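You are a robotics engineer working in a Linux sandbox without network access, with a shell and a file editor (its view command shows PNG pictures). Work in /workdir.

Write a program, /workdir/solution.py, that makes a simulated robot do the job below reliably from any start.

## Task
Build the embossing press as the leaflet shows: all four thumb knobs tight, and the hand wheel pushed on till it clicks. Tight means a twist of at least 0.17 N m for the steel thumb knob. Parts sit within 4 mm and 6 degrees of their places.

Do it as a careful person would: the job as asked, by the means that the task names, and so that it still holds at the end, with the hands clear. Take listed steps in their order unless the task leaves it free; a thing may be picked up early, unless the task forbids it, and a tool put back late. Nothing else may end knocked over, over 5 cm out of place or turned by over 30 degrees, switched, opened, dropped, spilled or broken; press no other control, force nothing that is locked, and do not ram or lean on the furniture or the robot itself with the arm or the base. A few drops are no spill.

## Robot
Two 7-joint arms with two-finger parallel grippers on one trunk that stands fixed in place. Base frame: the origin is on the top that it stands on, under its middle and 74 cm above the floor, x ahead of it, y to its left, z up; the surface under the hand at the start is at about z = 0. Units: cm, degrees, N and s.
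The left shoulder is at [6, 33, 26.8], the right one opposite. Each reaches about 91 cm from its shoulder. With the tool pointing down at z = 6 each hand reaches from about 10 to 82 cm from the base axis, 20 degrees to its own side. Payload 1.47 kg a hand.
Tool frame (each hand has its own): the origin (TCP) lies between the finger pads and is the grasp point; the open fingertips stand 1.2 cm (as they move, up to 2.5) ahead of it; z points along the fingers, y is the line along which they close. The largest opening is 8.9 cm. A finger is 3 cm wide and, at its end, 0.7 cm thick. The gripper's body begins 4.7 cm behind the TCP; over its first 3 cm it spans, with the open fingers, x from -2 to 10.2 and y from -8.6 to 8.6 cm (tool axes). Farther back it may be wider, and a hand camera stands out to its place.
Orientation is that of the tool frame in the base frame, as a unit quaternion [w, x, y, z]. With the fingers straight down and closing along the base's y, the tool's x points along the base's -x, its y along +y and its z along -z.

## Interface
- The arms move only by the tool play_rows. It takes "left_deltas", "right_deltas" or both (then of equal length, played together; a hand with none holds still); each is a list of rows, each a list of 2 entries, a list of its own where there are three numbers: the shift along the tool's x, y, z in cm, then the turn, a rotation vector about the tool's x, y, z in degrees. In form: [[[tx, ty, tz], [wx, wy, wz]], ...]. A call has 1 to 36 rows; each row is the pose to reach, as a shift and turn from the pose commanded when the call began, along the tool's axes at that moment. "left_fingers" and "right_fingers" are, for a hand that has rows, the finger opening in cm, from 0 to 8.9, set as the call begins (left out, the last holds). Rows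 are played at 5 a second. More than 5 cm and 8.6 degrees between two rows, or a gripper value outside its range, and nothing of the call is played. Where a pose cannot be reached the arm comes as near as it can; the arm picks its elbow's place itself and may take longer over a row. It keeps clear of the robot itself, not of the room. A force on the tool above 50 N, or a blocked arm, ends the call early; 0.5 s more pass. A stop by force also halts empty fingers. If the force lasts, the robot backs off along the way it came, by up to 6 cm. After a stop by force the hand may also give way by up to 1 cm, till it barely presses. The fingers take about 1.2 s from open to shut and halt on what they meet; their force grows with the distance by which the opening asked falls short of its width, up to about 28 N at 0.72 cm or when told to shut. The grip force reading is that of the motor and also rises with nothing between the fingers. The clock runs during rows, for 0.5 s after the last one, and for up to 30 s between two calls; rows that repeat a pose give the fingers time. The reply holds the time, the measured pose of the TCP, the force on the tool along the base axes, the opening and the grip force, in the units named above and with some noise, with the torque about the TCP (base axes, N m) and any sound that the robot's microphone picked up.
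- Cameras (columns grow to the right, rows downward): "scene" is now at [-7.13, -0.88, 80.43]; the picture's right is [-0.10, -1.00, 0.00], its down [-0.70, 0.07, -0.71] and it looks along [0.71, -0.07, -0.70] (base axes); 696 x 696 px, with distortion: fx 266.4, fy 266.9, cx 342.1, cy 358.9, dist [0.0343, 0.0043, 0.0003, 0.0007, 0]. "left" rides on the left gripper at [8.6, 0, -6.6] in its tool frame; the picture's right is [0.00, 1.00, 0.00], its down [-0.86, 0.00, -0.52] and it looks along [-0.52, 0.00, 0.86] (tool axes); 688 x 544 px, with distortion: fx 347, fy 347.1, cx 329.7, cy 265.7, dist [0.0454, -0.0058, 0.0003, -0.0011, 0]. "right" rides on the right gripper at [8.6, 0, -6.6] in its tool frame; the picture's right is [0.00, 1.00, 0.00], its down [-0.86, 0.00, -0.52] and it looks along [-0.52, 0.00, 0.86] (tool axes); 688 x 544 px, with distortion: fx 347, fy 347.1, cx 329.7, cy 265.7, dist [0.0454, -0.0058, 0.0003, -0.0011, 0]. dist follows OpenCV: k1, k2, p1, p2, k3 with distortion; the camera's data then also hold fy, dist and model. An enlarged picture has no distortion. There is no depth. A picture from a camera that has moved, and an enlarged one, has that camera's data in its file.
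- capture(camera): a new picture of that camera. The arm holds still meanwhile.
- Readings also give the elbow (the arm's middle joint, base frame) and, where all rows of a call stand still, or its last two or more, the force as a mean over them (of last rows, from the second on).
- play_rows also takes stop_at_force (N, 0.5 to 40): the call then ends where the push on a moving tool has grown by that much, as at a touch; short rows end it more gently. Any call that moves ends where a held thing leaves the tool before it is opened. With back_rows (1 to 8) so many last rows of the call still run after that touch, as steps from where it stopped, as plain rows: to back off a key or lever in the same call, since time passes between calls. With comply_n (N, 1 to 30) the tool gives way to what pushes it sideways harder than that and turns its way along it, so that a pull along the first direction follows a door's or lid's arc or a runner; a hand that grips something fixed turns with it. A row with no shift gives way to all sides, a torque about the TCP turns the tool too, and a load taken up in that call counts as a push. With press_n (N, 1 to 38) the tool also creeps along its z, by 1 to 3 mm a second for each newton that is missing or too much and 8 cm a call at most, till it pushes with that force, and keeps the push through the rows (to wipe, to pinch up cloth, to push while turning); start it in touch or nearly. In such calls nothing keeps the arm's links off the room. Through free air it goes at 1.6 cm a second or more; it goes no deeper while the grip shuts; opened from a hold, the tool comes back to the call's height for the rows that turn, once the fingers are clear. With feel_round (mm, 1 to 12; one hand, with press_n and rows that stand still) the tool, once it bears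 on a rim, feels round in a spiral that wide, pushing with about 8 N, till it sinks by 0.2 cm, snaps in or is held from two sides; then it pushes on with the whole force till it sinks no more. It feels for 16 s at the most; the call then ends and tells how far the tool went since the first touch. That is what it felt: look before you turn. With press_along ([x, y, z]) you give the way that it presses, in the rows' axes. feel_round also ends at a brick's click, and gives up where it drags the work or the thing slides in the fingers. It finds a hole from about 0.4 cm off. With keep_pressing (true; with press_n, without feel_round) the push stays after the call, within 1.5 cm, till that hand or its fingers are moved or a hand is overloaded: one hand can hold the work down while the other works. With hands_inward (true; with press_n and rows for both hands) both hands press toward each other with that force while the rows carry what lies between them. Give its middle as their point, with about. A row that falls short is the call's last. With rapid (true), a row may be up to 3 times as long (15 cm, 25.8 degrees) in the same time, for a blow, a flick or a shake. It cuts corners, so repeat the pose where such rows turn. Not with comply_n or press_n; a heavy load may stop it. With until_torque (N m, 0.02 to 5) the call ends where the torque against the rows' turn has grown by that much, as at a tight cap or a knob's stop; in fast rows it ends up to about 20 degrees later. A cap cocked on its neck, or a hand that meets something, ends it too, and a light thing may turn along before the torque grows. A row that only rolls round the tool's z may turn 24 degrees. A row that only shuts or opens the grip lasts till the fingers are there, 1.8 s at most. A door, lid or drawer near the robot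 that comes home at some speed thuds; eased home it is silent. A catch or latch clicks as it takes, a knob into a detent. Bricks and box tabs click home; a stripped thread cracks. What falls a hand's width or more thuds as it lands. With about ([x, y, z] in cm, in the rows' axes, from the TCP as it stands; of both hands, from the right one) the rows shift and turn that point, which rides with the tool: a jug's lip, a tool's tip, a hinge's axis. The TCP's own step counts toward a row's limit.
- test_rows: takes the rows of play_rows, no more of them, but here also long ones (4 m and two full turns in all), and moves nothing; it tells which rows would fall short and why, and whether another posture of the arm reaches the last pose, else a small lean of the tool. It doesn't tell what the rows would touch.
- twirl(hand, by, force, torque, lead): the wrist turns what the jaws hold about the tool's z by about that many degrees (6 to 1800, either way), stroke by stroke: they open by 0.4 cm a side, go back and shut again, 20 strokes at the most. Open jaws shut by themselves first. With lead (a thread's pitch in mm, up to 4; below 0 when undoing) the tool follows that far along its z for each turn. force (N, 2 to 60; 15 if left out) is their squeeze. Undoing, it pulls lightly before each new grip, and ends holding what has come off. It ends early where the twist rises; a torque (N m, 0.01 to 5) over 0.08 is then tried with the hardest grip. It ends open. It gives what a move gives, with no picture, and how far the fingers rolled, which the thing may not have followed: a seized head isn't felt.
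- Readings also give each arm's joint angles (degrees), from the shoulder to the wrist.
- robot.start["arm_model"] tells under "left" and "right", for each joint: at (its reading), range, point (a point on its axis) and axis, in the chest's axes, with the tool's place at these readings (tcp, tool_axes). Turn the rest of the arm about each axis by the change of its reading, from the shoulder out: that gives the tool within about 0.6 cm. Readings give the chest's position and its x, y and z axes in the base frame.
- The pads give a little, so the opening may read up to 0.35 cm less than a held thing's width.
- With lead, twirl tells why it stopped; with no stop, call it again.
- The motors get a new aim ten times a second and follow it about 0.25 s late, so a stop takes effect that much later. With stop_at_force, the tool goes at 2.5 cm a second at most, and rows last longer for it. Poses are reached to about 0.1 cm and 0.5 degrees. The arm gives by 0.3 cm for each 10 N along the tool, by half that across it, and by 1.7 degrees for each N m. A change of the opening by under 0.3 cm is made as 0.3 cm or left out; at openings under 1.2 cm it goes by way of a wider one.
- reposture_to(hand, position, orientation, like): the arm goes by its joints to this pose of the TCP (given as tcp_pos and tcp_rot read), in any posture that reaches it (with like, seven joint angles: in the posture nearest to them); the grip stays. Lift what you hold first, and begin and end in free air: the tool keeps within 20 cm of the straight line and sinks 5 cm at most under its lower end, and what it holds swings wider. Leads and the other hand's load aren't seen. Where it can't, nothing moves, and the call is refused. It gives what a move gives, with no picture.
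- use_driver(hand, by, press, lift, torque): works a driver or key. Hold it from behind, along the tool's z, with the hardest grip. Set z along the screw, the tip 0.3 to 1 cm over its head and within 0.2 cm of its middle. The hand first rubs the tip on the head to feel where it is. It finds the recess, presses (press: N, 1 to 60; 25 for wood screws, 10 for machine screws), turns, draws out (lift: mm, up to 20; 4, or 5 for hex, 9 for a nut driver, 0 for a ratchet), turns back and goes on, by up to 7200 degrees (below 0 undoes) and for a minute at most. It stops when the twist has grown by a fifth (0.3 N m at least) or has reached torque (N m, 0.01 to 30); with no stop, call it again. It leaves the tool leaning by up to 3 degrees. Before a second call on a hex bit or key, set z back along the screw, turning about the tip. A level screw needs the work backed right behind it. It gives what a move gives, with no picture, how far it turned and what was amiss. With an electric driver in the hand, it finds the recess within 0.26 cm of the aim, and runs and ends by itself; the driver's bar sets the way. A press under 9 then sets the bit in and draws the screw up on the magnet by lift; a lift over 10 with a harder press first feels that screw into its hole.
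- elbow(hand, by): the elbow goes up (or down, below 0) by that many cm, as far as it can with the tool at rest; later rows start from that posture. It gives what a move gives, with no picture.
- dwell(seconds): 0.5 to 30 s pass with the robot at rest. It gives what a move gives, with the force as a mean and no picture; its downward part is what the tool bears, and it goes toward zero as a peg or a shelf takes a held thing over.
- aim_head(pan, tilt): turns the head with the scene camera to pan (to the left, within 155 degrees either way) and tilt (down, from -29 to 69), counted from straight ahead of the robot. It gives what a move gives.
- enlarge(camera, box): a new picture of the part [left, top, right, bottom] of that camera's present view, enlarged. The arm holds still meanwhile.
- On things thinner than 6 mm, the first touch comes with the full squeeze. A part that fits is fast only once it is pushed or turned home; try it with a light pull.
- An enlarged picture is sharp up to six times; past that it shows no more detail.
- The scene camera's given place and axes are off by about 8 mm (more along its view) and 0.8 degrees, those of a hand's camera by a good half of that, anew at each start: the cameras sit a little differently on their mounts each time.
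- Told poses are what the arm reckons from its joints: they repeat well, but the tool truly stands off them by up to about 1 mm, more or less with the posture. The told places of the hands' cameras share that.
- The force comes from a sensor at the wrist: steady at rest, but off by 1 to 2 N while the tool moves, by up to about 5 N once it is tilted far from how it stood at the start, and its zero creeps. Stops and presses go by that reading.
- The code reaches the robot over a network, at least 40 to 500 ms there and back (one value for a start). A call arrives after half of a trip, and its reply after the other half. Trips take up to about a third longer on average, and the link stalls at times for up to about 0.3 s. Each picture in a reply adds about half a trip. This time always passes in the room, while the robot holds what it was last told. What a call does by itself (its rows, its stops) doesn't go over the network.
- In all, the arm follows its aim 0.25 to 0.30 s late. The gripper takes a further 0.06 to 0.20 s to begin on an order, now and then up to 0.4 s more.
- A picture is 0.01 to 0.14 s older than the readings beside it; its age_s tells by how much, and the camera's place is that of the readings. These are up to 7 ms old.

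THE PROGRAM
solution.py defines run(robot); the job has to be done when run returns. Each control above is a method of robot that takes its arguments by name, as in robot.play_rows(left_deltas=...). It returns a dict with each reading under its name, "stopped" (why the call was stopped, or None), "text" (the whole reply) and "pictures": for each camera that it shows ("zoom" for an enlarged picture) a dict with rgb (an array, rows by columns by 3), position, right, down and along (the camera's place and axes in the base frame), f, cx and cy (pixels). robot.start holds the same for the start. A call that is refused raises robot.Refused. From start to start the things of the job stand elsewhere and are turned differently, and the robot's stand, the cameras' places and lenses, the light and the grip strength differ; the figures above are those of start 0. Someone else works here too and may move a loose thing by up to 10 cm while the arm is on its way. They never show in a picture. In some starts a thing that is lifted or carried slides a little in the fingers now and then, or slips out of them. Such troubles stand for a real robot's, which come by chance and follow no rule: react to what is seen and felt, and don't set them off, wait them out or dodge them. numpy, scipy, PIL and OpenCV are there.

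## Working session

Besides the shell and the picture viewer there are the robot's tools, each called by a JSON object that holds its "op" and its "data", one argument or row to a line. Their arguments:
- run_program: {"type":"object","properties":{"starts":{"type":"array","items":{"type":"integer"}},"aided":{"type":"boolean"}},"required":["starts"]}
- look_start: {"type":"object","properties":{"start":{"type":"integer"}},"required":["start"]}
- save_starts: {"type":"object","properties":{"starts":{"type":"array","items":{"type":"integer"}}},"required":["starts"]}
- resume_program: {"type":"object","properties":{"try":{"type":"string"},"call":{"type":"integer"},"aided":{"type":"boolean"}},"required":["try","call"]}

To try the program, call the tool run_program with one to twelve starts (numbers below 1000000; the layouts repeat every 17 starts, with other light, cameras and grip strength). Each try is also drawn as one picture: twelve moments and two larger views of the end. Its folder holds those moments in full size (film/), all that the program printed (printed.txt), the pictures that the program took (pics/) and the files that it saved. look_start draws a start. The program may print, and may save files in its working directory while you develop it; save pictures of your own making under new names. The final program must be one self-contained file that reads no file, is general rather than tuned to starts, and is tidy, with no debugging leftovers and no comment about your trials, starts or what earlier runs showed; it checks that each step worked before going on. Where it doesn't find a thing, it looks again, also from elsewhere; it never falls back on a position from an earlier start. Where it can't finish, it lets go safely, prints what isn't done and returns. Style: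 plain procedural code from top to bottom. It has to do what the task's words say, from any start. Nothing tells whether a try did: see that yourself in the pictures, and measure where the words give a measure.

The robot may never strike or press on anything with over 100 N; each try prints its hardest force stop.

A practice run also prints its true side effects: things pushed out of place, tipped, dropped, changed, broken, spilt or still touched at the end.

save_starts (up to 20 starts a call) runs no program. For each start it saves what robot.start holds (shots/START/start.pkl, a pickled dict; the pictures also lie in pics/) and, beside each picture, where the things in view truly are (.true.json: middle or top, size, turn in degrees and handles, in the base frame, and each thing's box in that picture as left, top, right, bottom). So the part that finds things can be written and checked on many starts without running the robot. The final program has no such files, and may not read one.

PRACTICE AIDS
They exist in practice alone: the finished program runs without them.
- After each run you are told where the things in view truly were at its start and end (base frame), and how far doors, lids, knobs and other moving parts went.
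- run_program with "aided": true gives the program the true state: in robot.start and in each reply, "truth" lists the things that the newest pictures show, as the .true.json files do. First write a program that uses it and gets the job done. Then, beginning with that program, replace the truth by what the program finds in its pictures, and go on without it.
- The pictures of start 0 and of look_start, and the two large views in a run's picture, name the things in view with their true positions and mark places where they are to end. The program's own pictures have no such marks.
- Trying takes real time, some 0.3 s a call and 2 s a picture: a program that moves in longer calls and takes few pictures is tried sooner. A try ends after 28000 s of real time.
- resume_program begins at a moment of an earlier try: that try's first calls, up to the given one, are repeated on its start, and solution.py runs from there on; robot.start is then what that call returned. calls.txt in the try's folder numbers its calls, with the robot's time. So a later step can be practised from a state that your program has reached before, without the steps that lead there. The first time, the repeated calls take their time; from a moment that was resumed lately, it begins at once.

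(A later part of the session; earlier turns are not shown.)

{"op": "run_program", "data": {
  "starts": [68,69,70,71,72,73,74,75,76,77,78,80],
  "aided": true
}}

```text
start 68: the program ran to its end; ended at 1452 s after 510 calls; force stops 0; side effects: none; picture: runs/019_start68/film.png
truly, at the start (base frame, cm): lower bearing block middle [55.0, -16.5, 2.8], turned 90.0 degrees; tall bearing block middle [55.0, -22.5, 3.2], turned 90.0 degrees; pressure block middle [55.0, -28.5, 2.1], turned 90.0 degrees; feed table middle [57.0, -5.5, 3.7], turned 90.0 degrees; lower bearing block middle [55.0, 20.5, 2.8], turned 90.0 degrees; tall bearing block middle [55.0, 26.5, 3.2], turned 90.0 degrees; pressure block middle [55.0, 32.5, 2.1], turned 90.0 degrees; feed table middle [57.0, 9.5, 3.7], turned 90.0 degrees; steel roller middle [44.1, -25.2, 3.9], turned 180.0 degrees; rubber roller middle [37.1, -24.4, 3.9], turned 180.0 degrees; press bridge middle [36.0, 25.5, 3.2], turned 90.0 degrees; gear guard middle [55.0, -34.5, 5.5], turned 90.0 degrees; steel thumb knob middle [45.5, 18.5, 2.4], turned 90.0 degrees; steel thumb knob middle [45.5, 24.1, 2.4], turned 90.0 degrees; steel thumb knob middle [45.5, 29.7, 2.4], turned 90.0 degrees; steel thumb knob middle [45.5, 35.3, 2.4], turned 90.0 degrees
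truly, at the end (base frame, cm): lower bearing block middle [41.5, -4.6, 4.0], turned 90.0 degrees; tall bearing block middle [41.5, -4.6, 7.0], turned 90.0 degrees; pressure block middle [41.5, -4.6, 9.3], turned 89.0 degrees; feed table middle [46.1, 3.1, 4.9], turned 90.0 degrees; lower bearing block middle [41.5, 11.0, 4.0], turned 91.0 degrees; tall bearing block middle [41.6, 11.0, 7.0], turned 90.0 degrees; pressure block middle [41.5, 10.9, 9.3], turned 90.0 degrees; feed table middle [36.9, 3.1, 4.9], turned 90.0 degrees; steel roller middle [41.5, 2.5, 4.7], turned 180.0 degrees; press bridge middle [41.6, 3.1, 11.6], turned 90.0 degrees; gear guard middle [41.5, -7.3, 6.7], turned 90.0 degrees; steel thumb knob middle [38.9, -4.6, 11.5], turned 122.0 degrees; steel thumb knob middle [44.1, -4.6, 11.5], turned -176.0 degrees; steel thumb knob middle [38.9, 11.0, 11.5], turned -173.0 degrees; steel thumb knob middle [44.1, 11.0, 11.5], turned -176.0 degrees; hand wheel middle [41.6, 13.7, 8.1], turned 0.0 degrees
pressure block: the part slipped out of the fingers
bridge: the part slipped out of the fingers
The press is built.
calls 509 real 3032 cpu 118

start 69: the program ran to its end; ended at 1290 s after 449 calls; force stops 0; side effects: none; picture: runs/019_start69/film.png
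truly, at the start (base frame, cm): lower bearing block middle [55.0, -26.5, 2.8], turned 90.0 degrees; tall bearing block middle [55.0, -32.5, 3.2], turned 90.0 degrees; pressure block middle [55.0, -38.5, 2.1], turned 90.0 degrees; feed table middle [57.0, -15.5, 3.7], turned 90.0 degrees; lower bearing block middle [55.0, 10.5, 2.8], turned 90.0 degrees; tall bearing block middle [55.0, 16.5, 3.2], turned 90.0 degrees; pressure block middle [55.0, 22.5, 2.1], turned 90.0 degrees; feed table middle [57.0, -0.5, 3.7], turned 90.0 degrees; steel roller middle [44.1, -35.2, 3.9], turned 180.0 degrees; rubber roller middle [37.1, -34.4, 3.9], turned 180.0 degrees; press bridge middle [36.0, 15.5, 3.2], turned 90.0 degrees; gear guard middle [55.0, -44.5, 5.5], turned 90.0 degrees; steel thumb knob middle [45.5, 8.5, 2.4], turned 90.0 degrees; steel thumb knob middle [45.5, 14.1, 2.4], turned 90.0 degrees; steel thumb knob middle [45.5, 19.7, 2.4], turned 90.0 degrees; steel thumb knob middle [45.5, 25.3, 2.4], turned 90.0 degrees
truly, at the end (base frame, cm): lower bearing block middle [41.6, -14.6, 4.0], turned 90.0 degrees; tall bearing block middle [41.6, -14.6, 7.0], turned 90.0 degrees; pressure block middle [41.5, -14.6, 9.3], turned 91.0 degrees; feed table middle [46.1, -6.9, 4.9], turned 89.0 degrees; lower bearing block middle [41.5, 1.0, 4.0], turned 90.0 degrees; tall bearing block middle [41.5, 1.0, 7.0], turned 90.0 degrees; pressure block middle [41.5, 0.9, 9.3], turned 90.0 degrees; feed table middle [36.8, -6.9, 4.9], turned 90.0 degrees; steel roller middle [41.6, -7.5, 4.7], turned -180.0 degrees; press bridge middle [41.5, -6.9, 11.6], turned 90.0 degrees; gear guard middle [41.5, -17.2, 6.7], turned 90.0 degrees; steel thumb knob middle [38.9,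 -14.6, 11.5], turned 103.0 degrees; steel thumb knob middle [44.1, -14.6, 11.5], turned 110.0 degrees; steel thumb knob middle [38.9, 1.0, 11.5], turned 171.0 degrees; steel thumb knob middle [44.1, 1.0, 11.5], turned -178.0 degrees; hand wheel middle [41.6, 3.7, 8.1], turned 0.0 degrees
The press is built.
calls 449 real 2696 cpu 59

start 70: the program ran to its end; ended at 1449 s after 527 calls; force stops 0; side effects: none; picture: runs/019_start70/film.png
truly, at the start (base frame, cm): lower bearing block middle [55.0, -16.5, 2.8], turned 90.0 degrees; tall bearing block middle [55.0, -22.5, 3.2], turned 90.0 degrees; pressure block middle [55.0, -28.5, 2.1], turned 90.0 degrees; feed table middle [57.0, -5.5, 3.7], turned 90.0 degrees; lower bearing block middle [55.0, 20.5, 2.8], turned 90.0 degrees; tall bearing block middle [55.0, 26.5, 3.2], turned 90.0 degrees; pressure block middle [55.0, 32.5, 2.1], turned 90.0 degrees; feed table middle [57.0, 9.5, 3.7], turned 90.0 degrees; steel roller middle [44.1, -25.2, 3.9], turned 180.0 degrees; rubber roller middle [37.1, -24.4, 3.9], turned 180.0 degrees; press bridge middle [36.0, 25.5, 3.2], turned 90.0 degrees; gear guard middle [55.0, -34.5, 5.5], turned 90.0 degrees; steel thumb knob middle [45.5, 18.5, 2.4], turned 90.0 degrees; steel thumb knob middle [45.5, 24.1, 2.4], turned 90.0 degrees; steel thumb knob middle [45.5, 29.7, 2.4], turned 90.0 degrees; steel thumb knob middle [45.5, 35.3, 2.4], turned 90.0 degrees
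truly, at the end (base frame, cm): lower bearing block middle [41.5, -4.5, 4.0], turned 90.0 degrees; tall bearing block middle [41.6, -4.5, 7.0], turned 90.0 degrees; pressure block middle [41.5, -4.5, 9.3], turned 90.0 degrees; feed table middle [46.1, 3.2, 4.9], turned 90.0 degrees; lower bearing block middle [41.5, 11.1, 4.0], turned 90.0 degrees; tall bearing block middle [41.5, 11.0, 7.0], turned 90.0 degrees; pressure block middle [41.5, 10.9, 9.3], turned 90.0 degrees; feed table middle [36.9, 3.2, 4.9], turned 91.0 degrees; steel roller middle [41.5, 2.6, 4.7], turned -180.0 degrees; press bridge middle [41.5, 3.1, 11.6], turned 91.0 degrees; gear guard middle [41.5, -7.2, 6.7], turned 90.0 degrees; steel thumb knob middle [38.9, -4.6, 11.5], turned 126.0 degrees; steel thumb knob middle [44.1, -4.6, 11.5], turned 141.0 degrees; steel thumb knob middle [38.9, 11.0, 11.5], turned -165.0 degrees; steel thumb knob middle [44.1, 11.0, 11.5], turned -177.0 degrees; hand wheel middle [41.6, 13.8, 8.1], turned 0.0 degrees
The press is built.
calls 526 real 2961 cpu 154

start 71: the program ran to its end; ended at 1401 s after 491 calls; force stops 0; side effects: none; picture: runs/019_start71/film.png
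truly, at the start (base frame, cm): lower bearing block middle [55.0, -16.5, 2.8], turned 90.0 degrees; tall bearing block middle [55.0, -22.5, 3.2], turned 90.0 degrees; pressure block middle [55.0, -28.5, 2.1], turned 90.0 degrees; feed table middle [57.0, -5.5, 3.7], turned 90.0 degrees; lower bearing block middle [55.0, 20.5, 2.8], turned 90.0 degrees; tall bearing block middle [55.0, 26.5, 3.2], turned 90.0 degrees; pressure block middle [55.0, 32.5, 2.1], turned 90.0 degrees; feed table middle [57.0, 9.5, 3.7], turned 90.0 degrees; steel roller middle [44.1, -25.2, 3.9], turned 180.0 degrees; rubber roller middle [37.1, -24.4, 3.9], turned 180.0 degrees; press bridge middle [36.0, 25.5, 3.2], turned 90.0 degrees; gear guard middle [55.0, -34.5, 5.5], turned 90.0 degrees; steel thumb knob middle [45.5, 18.5, 2.4], turned 90.0 degrees; steel thumb knob middle [45.5, 24.1, 2.4], turned 90.0 degrees; steel thumb knob middle [45.5, 29.7, 2.4], turned 90.0 degrees; steel thumb knob middle [45.5, 35.3, 2.4], turned 90.0 degrees
truly, at the end (base frame, cm): lower bearing block middle [41.6, -4.5, 4.0], turned 90.0 degrees; tall bearing block middle [41.6, -4.6, 7.0], turned 90.0 degrees; pressure block middle [41.6, -4.7, 9.3], turned 90.0 degrees; feed table middle [46.0, 3.2, 4.9], turned 90.0 degrees; lower bearing block middle [41.6, 11.0, 4.0], turned 90.0 degrees; tall bearing block middle [41.5, 11.0, 7.0], turned 90.0 degrees; pressure block middle [41.6, 11.0, 9.3], turned 90.0 degrees; feed table middle [36.9, 3.1, 4.9], turned 90.0 degrees; steel roller middle [41.6, 2.6, 4.7], turned -180.0 degrees; press bridge middle [41.6, 3.1, 11.6], turned 90.0 degrees; gear guard middle [41.4, -7.2, 6.7], turned 90.0 degrees; steel thumb knob middle [38.9, -4.6,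 11.5], turned 138.0 degrees; steel thumb knob middle [44.1, -4.6, 11.5], turned 133.0 degrees; steel thumb knob middle [38.9, 11.0, 11.5], turned -167.0 degrees; steel thumb knob middle [44.1, 11.0, 11.5], turned -10.0 degrees; hand wheel middle [41.5, 13.7, 8.1], turned 0.0 degrees
The press is built.
calls 491 real 2964 cpu 64

start 72: the program ran to its end; ended at 1582 s after 473 calls; force stops 0; side effects: none; picture: runs/019_start72/film.png
truly, at the start (base frame, cm): lower bearing block middle [55.0, -26.5, 2.8], turned 90.0 degrees; tall bearing block middle [55.0, -32.5, 3.2], turned 90.0 degrees; pressure block middle [55.0, -38.5, 2.1], turned 90.0 degrees; feed table middle [57.0, -15.5, 3.7], turned 90.0 degrees; lower bearing block middle [55.0, 10.5, 2.8], turned 90.0 degrees; tall bearing block middle [55.0, 16.5, 3.2], turned 90.0 degrees; pressure block middle [55.0, 22.5, 2.1], turned 90.0 degrees; feed table middle [57.0, -0.5, 3.7], turned 90.0 degrees; steel roller middle [44.1, -35.2, 3.9], turned 180.0 degrees; rubber roller middle [37.1, -34.4, 3.9], turned 180.0 degrees; press bridge middle [36.0, 15.5, 3.2], turned 90.0 degrees; gear guard middle [55.0, -44.5, 5.5], turned 90.0 degrees; steel thumb knob middle [45.5, 8.5, 2.4], turned 90.0 degrees; steel thumb knob middle [45.5, 14.1, 2.4], turned 90.0 degrees; steel thumb knob middle [45.5, 19.7, 2.4], turned 90.0 degrees; steel thumb knob middle [45.5, 25.3, 2.4], turned 90.0 degrees
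truly, at the end (base frame, cm): lower bearing block middle [41.6, -14.7, 4.0], turned 90.0 degrees; tall bearing block middle [41.6, -14.6, 7.0], turned 90.0 degrees; pressure block middle [41.5, -14.6, 9.3], turned 90.0 degrees; feed table middle [46.1, -6.9, 4.9], turned 90.0 degrees; lower bearing block middle [41.6, 1.0, 4.0], turned 90.0 degrees; tall bearing block middle [41.6, 1.1, 7.0], turned 90.0 degrees; pressure block middle [41.4, 0.9, 9.3], turned 90.0 degrees; feed table middle [36.8, -6.7, 4.9], turned 90.0 degrees; steel roller middle [41.6, -7.4, 4.7], turned -180.0 degrees; press bridge middle [41.6, -6.9, 11.6], turned 90.0 degrees; gear guard middle [41.6, -17.2, 6.7], turned 90.0 degrees; steel thumb knob middle [38.9, -14.6, 11.5], turned 139.0 degrees; steel thumb knob middle [44.1, -14.6, 11.5], turned 164.0 degrees; steel thumb knob middle [38.9, 1.0, 11.5], turned 180.0 degrees; steel thumb knob middle [44.1, 1.0, 11.5], turned 163.0 degrees; hand wheel middle [41.6, 3.7, 8.1], turned 0.0 degrees
The press is built.
calls 473 real 3506 cpu 73

start 73: the program ran to its end; ended at 1365 s after 475 calls; force stops 0; side effects: none; picture: runs/019_start73/film.png
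truly, at the start (base frame, cm): lower bearing block middle [55.0, -26.5, 2.8], turned 90.0 degrees; tall bearing block middle [55.0, -32.5, 3.2], turned 90.0 degrees; pressure block middle [55.0, -38.5, 2.1], turned 90.0 degrees; feed table middle [57.0, -15.5, 3.7], turned 90.0 degrees; lower bearing block middle [55.0, 10.5, 2.8], turned 90.0 degrees; tall bearing block middle [55.0, 16.5, 3.2], turned 90.0 degrees; pressure block middle [55.0, 22.5, 2.1], turned 90.0 degrees; feed table middle [57.0, -0.5, 3.7], turned 90.0 degrees; steel roller middle [44.1, -35.2, 3.9], turned 180.0 degrees; rubber roller middle [37.1, -34.4, 3.9], turned 180.0 degrees; press bridge middle [36.0, 15.5, 3.2], turned 90.0 degrees; gear guard middle [55.0, -44.5, 5.5], turned 90.0 degrees; steel thumb knob middle [45.5, 8.5, 2.4], turned 90.0 degrees; steel thumb knob middle [45.5, 14.1, 2.4], turned 90.0 degrees; steel thumb knob middle [45.5, 19.7, 2.4], turned 90.0 degrees; steel thumb knob middle [45.5, 25.3, 2.4], turned 90.0 degrees
truly, at the end (base frame, cm): lower bearing block middle [41.5, -14.6, 4.0], turned 89.0 degrees; tall bearing block middle [41.5, -14.6, 7.0], turned 90.0 degrees; pressure block middle [41.5, -14.6, 9.3], turned 90.0 degrees; feed table middle [46.2, -6.9, 4.9], turned 90.0 degrees; lower bearing block middle [41.5, 1.0, 4.0], turned 90.0 degrees; tall bearing block middle [41.6, 1.0, 7.0], turned 90.0 degrees; pressure block middle [41.5, 0.9, 9.3], turned 90.0 degrees; feed table middle [36.9, -6.8, 4.9], turned 90.0 degrees; steel roller middle [41.6, -7.5, 4.7], turned -180.0 degrees; press bridge middle [41.5, -6.9, 11.6], turned 90.0 degrees; gear guard middle [41.5, -17.2, 6.7], turned 90.0 degrees; steel thumb knob middle [38.9,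 -14.6, 11.5], turned 112.0 degrees; steel thumb knob middle [44.1, -14.6, 11.5], turned 153.0 degrees; steel thumb knob middle [38.9, 1.0, 11.5], turned 170.0 degrees; steel thumb knob middle [44.1, 1.0, 11.5], turned 117.0 degrees; hand wheel middle [41.7, 3.7, 8.1], turned 0.0 degrees
The press is built.
calls 475 real 2834 cpu 63

start 74: the program ran to its end; ended at 1434 s after 467 calls; force stops 0; side effects: none; picture: runs/019_start74/film.png
truly, at the start (base frame, cm): lower bearing block middle [55.0, -16.5, 2.8], turned 90.0 degrees; tall bearing block middle [55.0, -22.5, 3.2], turned 90.0 degrees; pressure block middle [55.0, -28.5, 2.1], turned 90.0 degrees; feed table middle [57.0, -5.5, 3.7], turned 90.0 degrees; lower bearing block middle [55.0, 20.5, 2.8], turned 90.0 degrees; tall bearing block middle [55.0, 26.5, 3.2], turned 90.0 degrees; pressure block middle [55.0, 32.5, 2.1], turned 90.0 degrees; feed table middle [57.0, 9.5, 3.7], turned 90.0 degrees; steel roller middle [44.1, -25.2, 3.9], turned 180.0 degrees; rubber roller middle [37.1, -24.4, 3.9], turned 180.0 degrees; press bridge middle [36.0, 25.5, 3.2], turned 90.0 degrees; gear guard middle [55.0, -34.5, 5.5], turned 90.0 degrees; steel thumb knob middle [45.5, 18.5, 2.4], turned 90.0 degrees; steel thumb knob middle [45.5, 24.1, 2.4], turned 90.0 degrees; steel thumb knob middle [45.5, 29.7, 2.4], turned 90.0 degrees; steel thumb knob middle [45.5, 35.3, 2.4], turned 90.0 degrees
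truly, at the end (base frame, cm): lower bearing block middle [41.6, -4.7, 4.0], turned 90.0 degrees; tall bearing block middle [41.5, -4.7, 7.0], turned 90.0 degrees; pressure block middle [41.5, -4.6, 9.3], turned 91.0 degrees; feed table middle [46.0, 3.1, 4.9], turned 90.0 degrees; lower bearing block middle [41.6, 11.1, 4.0], turned 90.0 degrees; tall bearing block middle [41.5, 11.0, 7.0], turned 90.0 degrees; pressure block middle [41.5, 11.0, 9.3], turned 90.0 degrees; feed table middle [36.9, 3.2, 4.9], turned 90.0 degrees; steel roller middle [41.6, 2.6, 4.7], turned -180.0 degrees; press bridge middle [41.5, 3.2, 11.6], turned 90.0 degrees; gear guard middle [41.6, -7.2, 6.7], turned 90.0 degrees; steel thumb knob middle [38.9, -4.6, 11.5], turned 133.0 degrees; steel thumb knob middle [44.1, -4.6, 11.5], turned 131.0 degrees; steel thumb knob middle [38.9, 11.0, 11.5], turned -168.0 degrees; steel thumb knob middle [44.1, 11.0, 11.5], turned -169.0 degrees; hand wheel middle [41.6, 13.7, 8.1], turned 0.0 degrees
The press is built.
calls 467 real 3085 cpu 59

start 75: the program ran to its end; ended at 2041 s after 626 calls; force stops 0; side effects: none; picture: runs/019_start75/film.png
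truly, at the start (base frame, cm): lower bearing block middle [55.0, -16.5, 2.8], turned 90.0 degrees; tall bearing block middle [55.0, -22.5, 3.2], turned 90.0 degrees; pressure block middle [55.0, -28.5, 2.1], turned 90.0 degrees; feed table middle [57.0, -5.5, 3.7], turned 90.0 degrees; lower bearing block middle [55.0, 20.5, 2.8], turned 90.0 degrees; tall bearing block middle [55.0, 26.5, 3.2], turned 90.0 degrees; pressure block middle [55.0, 32.5, 2.1], turned 90.0 degrees; feed table middle [57.0, 9.5, 3.7], turned 90.0 degrees; steel roller middle [44.1, -25.2, 3.9], turned 180.0 degrees; rubber roller middle [37.1, -24.4, 3.9], turned 180.0 degrees; press bridge middle [36.0, 25.5, 3.2], turned 90.0 degrees; gear guard middle [55.0, -34.5, 5.5], turned 90.0 degrees; steel thumb knob middle [45.5, 18.5, 2.4], turned 90.0 degrees; steel thumb knob middle [45.5, 24.1, 2.4], turned 90.0 degrees; steel thumb knob middle [45.5, 29.7, 2.4], turned 90.0 degrees; steel thumb knob middle [45.5, 35.3, 2.4], turned 90.0 degrees
truly, at the end (base frame, cm): lower bearing block middle [41.6, -4.6, 4.0], turned 90.0 degrees; tall bearing block middle [41.5, -4.6, 7.0], turned 90.0 degrees; pressure block middle [41.5, -4.6, 9.3], turned 90.0 degrees; feed table middle [36.9, 3.3, 4.9], turned 90.0 degrees; lower bearing block middle [41.5, 11.0, 4.0], turned 90.0 degrees; tall bearing block middle [41.6, 11.0, 7.0], turned 90.0 degrees; pressure block middle [41.5, 11.0, 9.3], turned 90.0 degrees; feed table middle [46.1, 3.1, 4.9], turned 90.0 degrees; steel roller middle [41.6, 2.5, 4.7], turned 180.0 degrees; press bridge middle [41.6, 3.1, 11.6], turned 90.0 degrees; gear guard middle [41.4, -7.3, 6.7], turned 90.0 degrees; steel thumb knob middle [38.9, -4.6, 11.5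], turned 117.0 degrees; steel thumb knob middle [44.1, -4.6, 11.5], turned 128.0 degrees; steel thumb knob middle [38.9, 11.0, 11.5], turned -169.0 degrees; steel thumb knob middle [44.1, 11.0, 11.5], turned 146.0 degrees; hand wheel middle [41.7, 13.7, 8.1], turned 0.0 degrees
The press is built.
calls 626 real 3665 cpu 383

start 76: the program ran to its end; ended at 1333 s after 467 calls; force stops 0; side effects: none; picture: runs/019_start76/film.png
truly, at the start (base frame, cm): lower bearing block middle [55.0, -26.5, 2.8], turned 90.0 degrees; tall bearing block middle [55.0, -32.5, 3.2], turned 90.0 degrees; pressure block middle [55.0, -38.5, 2.1], turned 90.0 degrees; feed table middle [57.0, -15.5, 3.7], turned 90.0 degrees; lower bearing block middle [55.0, 10.5, 2.8], turned 90.0 degrees; tall bearing block middle [55.0, 16.5, 3.2], turned 90.0 degrees; pressure block middle [55.0, 22.5, 2.1], turned 90.0 degrees; feed table middle [57.0, -0.5, 3.7], turned 90.0 degrees; steel roller middle [44.1, -35.2, 3.9], turned 180.0 degrees; rubber roller middle [37.1, -34.4, 3.9], turned 180.0 degrees; press bridge middle [36.0, 15.5, 3.2], turned 90.0 degrees; gear guard middle [55.0, -44.5, 5.5], turned 90.0 degrees; steel thumb knob middle [45.5, 8.5, 2.4], turned 90.0 degrees; steel thumb knob middle [45.5, 14.1, 2.4], turned 90.0 degrees; steel thumb knob middle [45.5, 19.7, 2.4], turned 90.0 degrees; steel thumb knob middle [45.5, 25.3, 2.4], turned 90.0 degrees
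truly, at the end (base frame, cm): lower bearing block middle [41.6, -14.6, 4.0], turned 90.0 degrees; tall bearing block middle [41.6, -14.7, 7.0], turned 90.0 degrees; pressure block middle [41.5, -14.6, 9.3], turned 90.0 degrees; feed table middle [46.1, -6.8, 4.9], turned 90.0 degrees; lower bearing block middle [41.6, 1.0, 4.0], turned 91.0 degrees; tall bearing block middle [41.6, 1.0, 7.0], turned 90.0 degrees; pressure block middle [41.6, 1.0, 9.3], turned 90.0 degrees; feed table middle [36.9, -6.9, 4.9], turned 90.0 degrees; steel roller middle [41.6, -7.5, 4.7], turned -180.0 degrees; press bridge middle [41.5, -6.8, 11.6], turned 90.0 degrees; gear guard middle [41.5, -17.2, 6.7], turned 90.0 degrees; steel thumb knob middle [38.9, -14.6, 11.5], turned 131.0 degrees; steel thumb knob middle [44.1, -14.6, 11.5], turned 117.0 degrees; steel thumb knob middle [38.9, 1.0, 11.5], turned 172.0 degrees; steel thumb knob middle [44.1, 1.0, 11.5], turned 142.0 degrees; hand wheel middle [41.6, 3.7, 8.1], turned 0.0 degrees
The press is built.
calls 467 real 3028 cpu 59

start 77: the program ran to its end; ended at 796 s after 197 calls; force stops 0; side effects: none; picture: runs/019_start77/film.png
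truly, at the start (base frame, cm): lower bearing block middle [55.0, -6.5, 2.8], turned 90.0 degrees; tall bearing block middle [55.0, -12.5, 3.2], turned 90.0 degrees; pressure block middle [55.0, -18.5, 2.1], turned 90.0 degrees; feed table middle [57.0, 4.5, 3.7], turned 90.0 degrees; lower bearing block middle [55.0, 30.5, 2.8], turned 90.0 degrees; tall bearing block middle [55.0, 36.5, 3.2], turned 90.0 degrees; pressure block middle [55.0, 42.5, 2.1], turned 90.0 degrees; feed table middle [57.0, 19.5, 3.7], turned 90.0 degrees; steel roller middle [44.1, -15.2, 3.9], turned 180.0 degrees; rubber roller middle [37.1, -14.4, 3.9], turned 180.0 degrees; press bridge middle [36.0, 35.5, 3.2], turned 90.0 degrees; gear guard middle [55.0, -24.5, 5.5], turned 90.0 degrees; steel thumb knob middle [45.5, 28.5, 2.4], turned 90.0 degrees; steel thumb knob middle [45.5, 34.1, 2.4], turned 90.0 degrees; steel thumb knob middle [45.5, 39.7, 2.4], turned 90.0 degrees; steel thumb knob middle [45.5, 45.3, 2.4], turned 90.0 degrees
truly, at the end (base frame, cm): lower bearing block middle [55.0, -6.5, 2.8], turned 90.0 degrees; tall bearing block middle [55.0, -12.5, 3.2], turned 90.0 degrees; pressure block middle [55.0, -18.5, 2.1], turned 90.0 degrees; feed table middle [57.0, 4.5, 3.7], turned 90.0 degrees; lower bearing block middle [55.0, 30.5, 2.8], turned 90.0 degrees; tall bearing block middle [55.0, 36.5, 3.2], turned 90.0 degrees; pressure block middle [55.0, 42.5, 2.1], turned 90.0 degrees; feed table middle [57.0, 19.5, 3.7], turned 90.0 degrees; steel roller middle [44.1, -15.2, 3.9], turned 180.0 degrees; rubber roller middle [37.1, -14.4, 3.9], turned 180.0 degrees; press bridge middle [36.0, 35.5, 3.2], turned 90.0 degrees; gear guard middle [55.0, -24.5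, 5.5], turned 90.0 degrees; steel thumb knob middle [45.5, 28.5, 2.4], turned 90.0 degrees; steel thumb knob middle [45.5, 34.1, 2.4], turned 90.0 degrees; steel thumb knob middle [45.5, 39.7, 2.4], turned 90.0 degrees; steel thumb knob middle [45.5, 45.3, 2.4], turned 90.0 degrees
Stopped: the steel roller was not found. Not mounted: lower block, lower block, steel roller, feed table, feed table, tall block, tall block, rubber roller, pressure block, pressure block, bridge, thumb knob, thumb knob, thumb knob, thumb knob, gear guard, hand wheel
calls 197 real 1182 cpu 483

start 78: the program ran to its end; ended at 1592 s after 476 calls; force stops 0; side effects: none; picture: runs/019_start78/film.png
truly, at the start (base frame, cm): lower bearing block middle [55.0, -26.5, 2.8], turned 90.0 degrees; tall bearing block middle [55.0, -32.5, 3.2], turned 90.0 degrees; pressure block middle [55.0, -38.5, 2.1], turned 90.0 degrees; feed table middle [57.0, -15.5, 3.7], turned 90.0 degrees; lower bearing block middle [55.0, 10.5, 2.8], turned 90.0 degrees; tall bearing block middle [55.0, 16.5, 3.2], turned 90.0 degrees; pressure block middle [55.0, 22.5, 2.1], turned 90.0 degrees; feed table middle [57.0, -0.5, 3.7], turned 90.0 degrees; steel roller middle [44.1, -35.2, 3.9], turned 180.0 degrees; rubber roller middle [37.1, -34.4, 3.9], turned 180.0 degrees; press bridge middle [36.0, 15.5, 3.2], turned 90.0 degrees; gear guard middle [55.0, -44.5, 5.5], turned 90.0 degrees; steel thumb knob middle [45.5, 8.5, 2.4], turned 90.0 degrees; steel thumb knob middle [45.5, 14.1, 2.4], turned 90.0 degrees; steel thumb knob middle [45.5, 19.7, 2.4], turned 90.0 degrees; steel thumb knob middle [45.5, 25.3, 2.4], turned 90.0 degrees
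truly, at the end (base frame, cm): lower bearing block middle [41.6, -14.6, 4.0], turned 90.0 degrees; tall bearing block middle [41.6, -14.6, 7.0], turned 90.0 degrees; pressure block middle [41.4, -14.6, 9.3], turned 91.0 degrees; feed table middle [46.1, -6.8, 4.9], turned 90.0 degrees; lower bearing block middle [41.5, 0.9, 4.0], turned 90.0 degrees; tall bearing block middle [41.6, 0.9, 7.0], turned 90.0 degrees; pressure block middle [41.5, 0.9, 9.3], turned 90.0 degrees; feed table middle [36.9, -6.8, 4.9], turned 90.0 degrees; steel roller middle [41.6, -7.5, 4.7], turned -179.0 degrees; press bridge middle [41.5, -6.9, 11.6], turned 90.0 degrees; gear guard middle [41.5, -17.2, 6.7], turned 90.0 degrees; steel thumb knob middle [38.9, -14.6, 11.5], turned 123.0 degrees; steel thumb knob middle [44.1, -14.6, 11.5], turned 178.0 degrees; steel thumb knob middle [38.9, 1.0, 11.5], turned -176.0 degrees; steel thumb knob middle [44.1, 1.0, 11.5], turned -174.0 degrees; hand wheel middle [41.6, 3.7, 8.1], turned 0.0 degrees
The press is built.
calls 476 real 3261 cpu 64

start 80: the program ran to its end; ended at 1409 s after 477 calls; force stops 0; side effects: none; picture: runs/019_start80/film.png
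truly, at the start (base frame, cm): lower bearing block middle [55.0, -6.5, 2.8], turned 90.0 degrees; tall bearing block middle [55.0, -12.5, 3.2], turned 90.0 degrees; pressure block middle [55.0, -18.5, 2.1], turned 90.0 degrees; feed table middle [57.0, 4.5, 3.7], turned 90.0 degrees; lower bearing block middle [55.0, 30.5, 2.8], turned 90.0 degrees; tall bearing block middle [55.0, 36.5, 3.2], turned 90.0 degrees; pressure block middle [55.0, 42.5, 2.1], turned 90.0 degrees; feed table middle [57.0, 19.5, 3.7], turned 90.0 degrees; steel roller middle [44.1, -15.2, 3.9], turned 180.0 degrees; rubber roller middle [37.1, -14.4, 3.9], turned 180.0 degrees; press bridge middle [36.0, 35.5, 3.2], turned 90.0 degrees; gear guard middle [55.0, -24.5, 5.5], turned 90.0 degrees; steel thumb knob middle [45.5, 28.5, 2.4], turned 90.0 degrees; steel thumb knob middle [45.5, 34.1, 2.4], turned 90.0 degrees; steel thumb knob middle [45.5, 39.7, 2.4], turned 90.0 degrees; steel thumb knob middle [45.5, 45.3, 2.4], turned 90.0 degrees
truly, at the end (base frame, cm): lower bearing block middle [41.5, 5.4, 4.0], turned 90.0 degrees; tall bearing block middle [41.6, 5.4, 7.0], turned 90.0 degrees; pressure block middle [41.5, 5.4, 9.3], turned 90.0 degrees; feed table middle [46.1, 13.2, 4.9], turned 90.0 degrees; lower bearing block middle [41.5, 21.1, 4.0], turned 90.0 degrees; tall bearing block middle [41.5, 21.0, 7.0], turned 90.0 degrees; pressure block middle [41.5, 21.0, 9.3], turned 91.0 degrees; feed table middle [36.9, 13.1, 4.9], turned 90.0 degrees; steel roller middle [41.5, 12.5, 4.7], turned -180.0 degrees; press bridge middle [41.6, 13.1, 11.6], turned 90.0 degrees; gear guard middle [41.5, 2.8, 6.7], turned 90.0 degrees; steel thumb knob middle [38.9, 5.4, 11.5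], turned 125.0 degrees; steel thumb knob middle [44.1, 5.4, 11.5], turned 148.0 degrees; steel thumb knob middle [38.9, 21.0, 11.5], turned 166.0 degrees; steel thumb knob middle [44.1, 21.0, 11.5], turned -161.0 degrees; hand wheel middle [41.6, 23.7, 8.1], turned 0.0 degrees
The press is built.
calls 477 real 2752 cpu 61
```

```bash
cd /workdir/dev; grep -E "search|survey|calibrate|spot " ../runs/019_start77/log.txt | cut -c1-260 | head -50; grep -c leant ../runs/019*/log.txt | tr '\n' ' '
```

```text
search 3 base 0.58 [41.3 12.5  2.7] [-0.  0.  0.] | 0.26 [41.3  9.4  2.7] [  -0.   -0. -180.]
> calibrate left
< calibrate [-0.37 -0.07  0.11  0.18 -0.1  -0.26 -0.42] base [41.58 13.13  2.7 ] r[-0.  -0.   0.3]
> calibrate right
< calibrate [ 0.07  0.07 -0.97 -0.32  0.12 -0.06 -0.32] base [41.49 13.24  2.7 ] r[-0.   -0.    0.08]
> survey 
  search 37 lower block 0.52 [55.1 30.4  1.5] [   0.   -0. -179.]
  search 37 steel roller 0.15 [55.7 36.7  3.9] [-69. -70.  70.]
  search 37 feed table 0.67 [57.2 19.4  1.5] [-0.  0.  0.] | 0.20 [57.2  4.4  1.5] [0. 0. 0.]
  search 37 tall block 0.54 [55.1 36.4  1.5] [ 0. -0. -0.] | 0.22 [58.9 17.7  1.5] [-0. -0. 90.] | 0.21 [58.9 19.8  1.5] [-0. -0. 90.] | 0.18 [56.5  5.2  1.5] [-0. -0.  0.]
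  search 37 pressure block 0.60 [55.  42.6  1.5] [-0. -0. -0.]
  search 37 bridge 0.75 [36.  35.4  1.5] [0. 0. 0.]
  search 37 thumb knob 0.69 [45.5 39.7  1.5] [ 0.  0. -5.] | 0.66 [45.5 45.3  1.5] [0. 0. 3.] | 0.62 [45.5 34.   1.5] [-0.  0. -3.] | 0.61 [45.5 28.4  1.5] [-0.  0. 17.] | 0.23 [52.3 42.3  1.5] [0. 0. 1.]
  search 37 gear guard 0.25 [55.4 47.1  1.5] [-0. -0. 15.]
  search 37 hand wheel 0.81 [55.  47.8  1.5] [  0.   0. -15.]
  search 41 lower block 0.14 [19.3  0.3  1.5] [-0.  0. 54.]
  search 41 tall block 0.15 [12.2  4.   1.5] [ 0. -0. 65.]
  search 41 thumb knob 0.15 [23.7 -3.   1.5] [ 0.  0. 27.]
  search 37 lower block 0.52 [55.1 30.4  1.5] [   0.   -0. -179.]
  search 37 steel roller 0.15 [55.7 36.7  3.9] [-69. -70.  70.]
  search 37 feed table 0.67 [57.2 19.4  1.5] [-0.  0.  0.] | 0.20 [57.2  4.4  1.5] [0. 0. 0.]
  search 37 tall block 0.54 [55.1 36.4  1.5] [ 0. -0. -0.] | 0.22 [58.9 17.7  1.5] [-0. -0. 90.] | 0.21 [58.9 19.8  1.5] [-0. -0. 90.] | 0.18 [56.5  5.2  1.5] [-0. -0.  0.]
  search 37 pressure block 0.60 [55.  42.6  1.5] [-0. -0. -0.]
  search 37 bridge 0.75 [36.  35.4  1.5] [0. 0. 0.]
  search 37 thumb knob 0.69 [45.5 39.7  1.5] [ 0.  0. -5.] | 0.66 [45.5 45.3  1.5] [0. 0. 3.] | 0.62 [45.5 34.   1.5] [-0.  0. -3.] | 0.61 [45.5 28.4  1.5] [-0.  0. 17.] | 0.23 [52.3 42.3  1.5] [0. 0. 1.]
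  search 37 gear guard 0.25 [55.4 47.1  1.5] [-0. -0. 15.]
  search 37 hand wheel 0.81 [55.  47.8  1.5] [  0.   0. -15.]
  search 41 lower block 0.14 [19.3  0.3  1.5] [-0.  0. 54.]
  search 41 tall block 0.15 [12.2  4.   1.5] [ 0. -0. 65.]
  search 41 thumb knob 0.15 [23.7 -3.   1.5] [ 0.  0. 27.]
  search 45 lower block 0.76 [55.  30.5  1.5] [   0.    0. -180.] | 0.69 [55.2 -6.7  1.5] [-0.  0.  0.]
  search 45 steel roller 0.17 [ 44.2 -14.8   3.9] [  -0.  127. -127.] | 0.14 [ 44.2 -13.1   3.9] [-90.  -1.   1.]
  search 45 feed table 0.58 [57.1  4.4  1.5] [-0. -0.  0.] | 0.46 [57.  19.5  1.5] [-0. -0.  0.]
  search 45 tall block 0.68 [55.  36.6  1.5] [   0.    0. -180.] | 0.51 [ 55.2 -12.8   1.5] [  -0.   -0. -180.] | 0.36 [55.3 18.4  1.5] [-0. -0. 90.] | 0.35 [55.4  5.2  1.5] [-0. -0. 90.] | 0.32 [55.3 21.2  1.5] [-0. -0. 90.] | 0.27 [ 44.1 -15.1   1.5] [ 0.  0
  search 45 rubber roller 0.32 [ 37.2 -15.1   3.9] [  -0.  127. -127.]
  search 45 pressure block 0.58 [54.9 42.6  1.5] [ 0. -0. -0.] | 0.30 [ 36.4 -20.2   1.5] [ 0. -0. 83.] | 0.28 [ 36.5 -13.7   1.5] [-0. -0. 87.] | 0.13 [39.7 21.2  1.5] [-0.  0.  2.]
  search 45 bridge 0.76 [35.9 35.5  1.5] [0. 0. 0.]
  search 45 thumb knob 0.69 [45.5 28.5  1.5] [ 0. -0. 17.] | 0.64 [45.4 34.1  1.5] [ 0.  0. 21.] | 0.62 [45.4 39.7  1.5] [ 0. -0. 12.] | 0.61 [45.4 45.4  1.5] [ 0.  0. 19.]
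  search 37 lower block 0.52 [55.1 30.4  1.5] [   0.   -0. -179.]
  search 37 steel roller 0.15 [55.7 36.7  3.9] [-69. -70.  70.]
  search 37 feed table 0.67 [57.2 19.4  1.5] [-0.  0.  0.] | 0.20 [57.2  4.4  1.5] [0. 0. 0.]
  search 37 tall block 0.54 [55.1 36.4  1.5] [ 0. -0. -0.] | 0.22 [58.9 17.7  1.5] [-0. -0. 90.] | 0.21 [58.9 19.8  1.5] [-0. -0. 90.] | 0.18 [56.5  5.2  1.5] [-0. -0.  0.]
  search 37 pressure block 0.60 [55.  42.6  1.5] [-0. -0. -0.]
  search 37 bridge 0.75 [36.  35.4  1.5] [0. 0. 0.]
  search 37 thumb knob 0.69 [45.5 39.7  1.5] [ 0.  0. -5.] | 0.66 [45.5 45.3  1.5] [0. 0. 3.] | 0.62 [45.5 34.   1.5] [-0.  0. -3.] | 0.61 [45.5 28.4  1.5] [-0.  0. 17.] | 0.23 [52.3 42.3  1.5] [0. 0. 1.]
  search 37 gear guard 0.25 [55.4 47.1  1.5] [-0. -0. 15.]
  search 37 hand wheel 0.81 [55.  47.8  1.5] [  0.   0. -15.]
  search 41 lower block 0.14 [19.3  0.3  1.5] [-0.  0. 54.]
  search 41 tall block 0.15 [12.2  4.   1.5] [ 0. -0. 65.]
  search 41 thumb knob 0.15 [23.7 -3.   1.5] [ 0.  0. 27.]
../runs/019_start68/log.txt:0 ../runs/019_start69/log.txt:0 ../runs/019_start70/log.txt:0 ../runs/019_start71/log.txt:0 ../runs/019_start72/log.txt:0 ../runs/019_start73/log.txt:0 ../runs/019_start74/log.txt:0 ../runs/019_start75/log.txt:0 ../runs/019_start76/log.txt:2 ../runs/019_start77/log.txt:0 ../runs/019_start78/log.txt:0 ../runs/019_start80/log.txt:0 
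```

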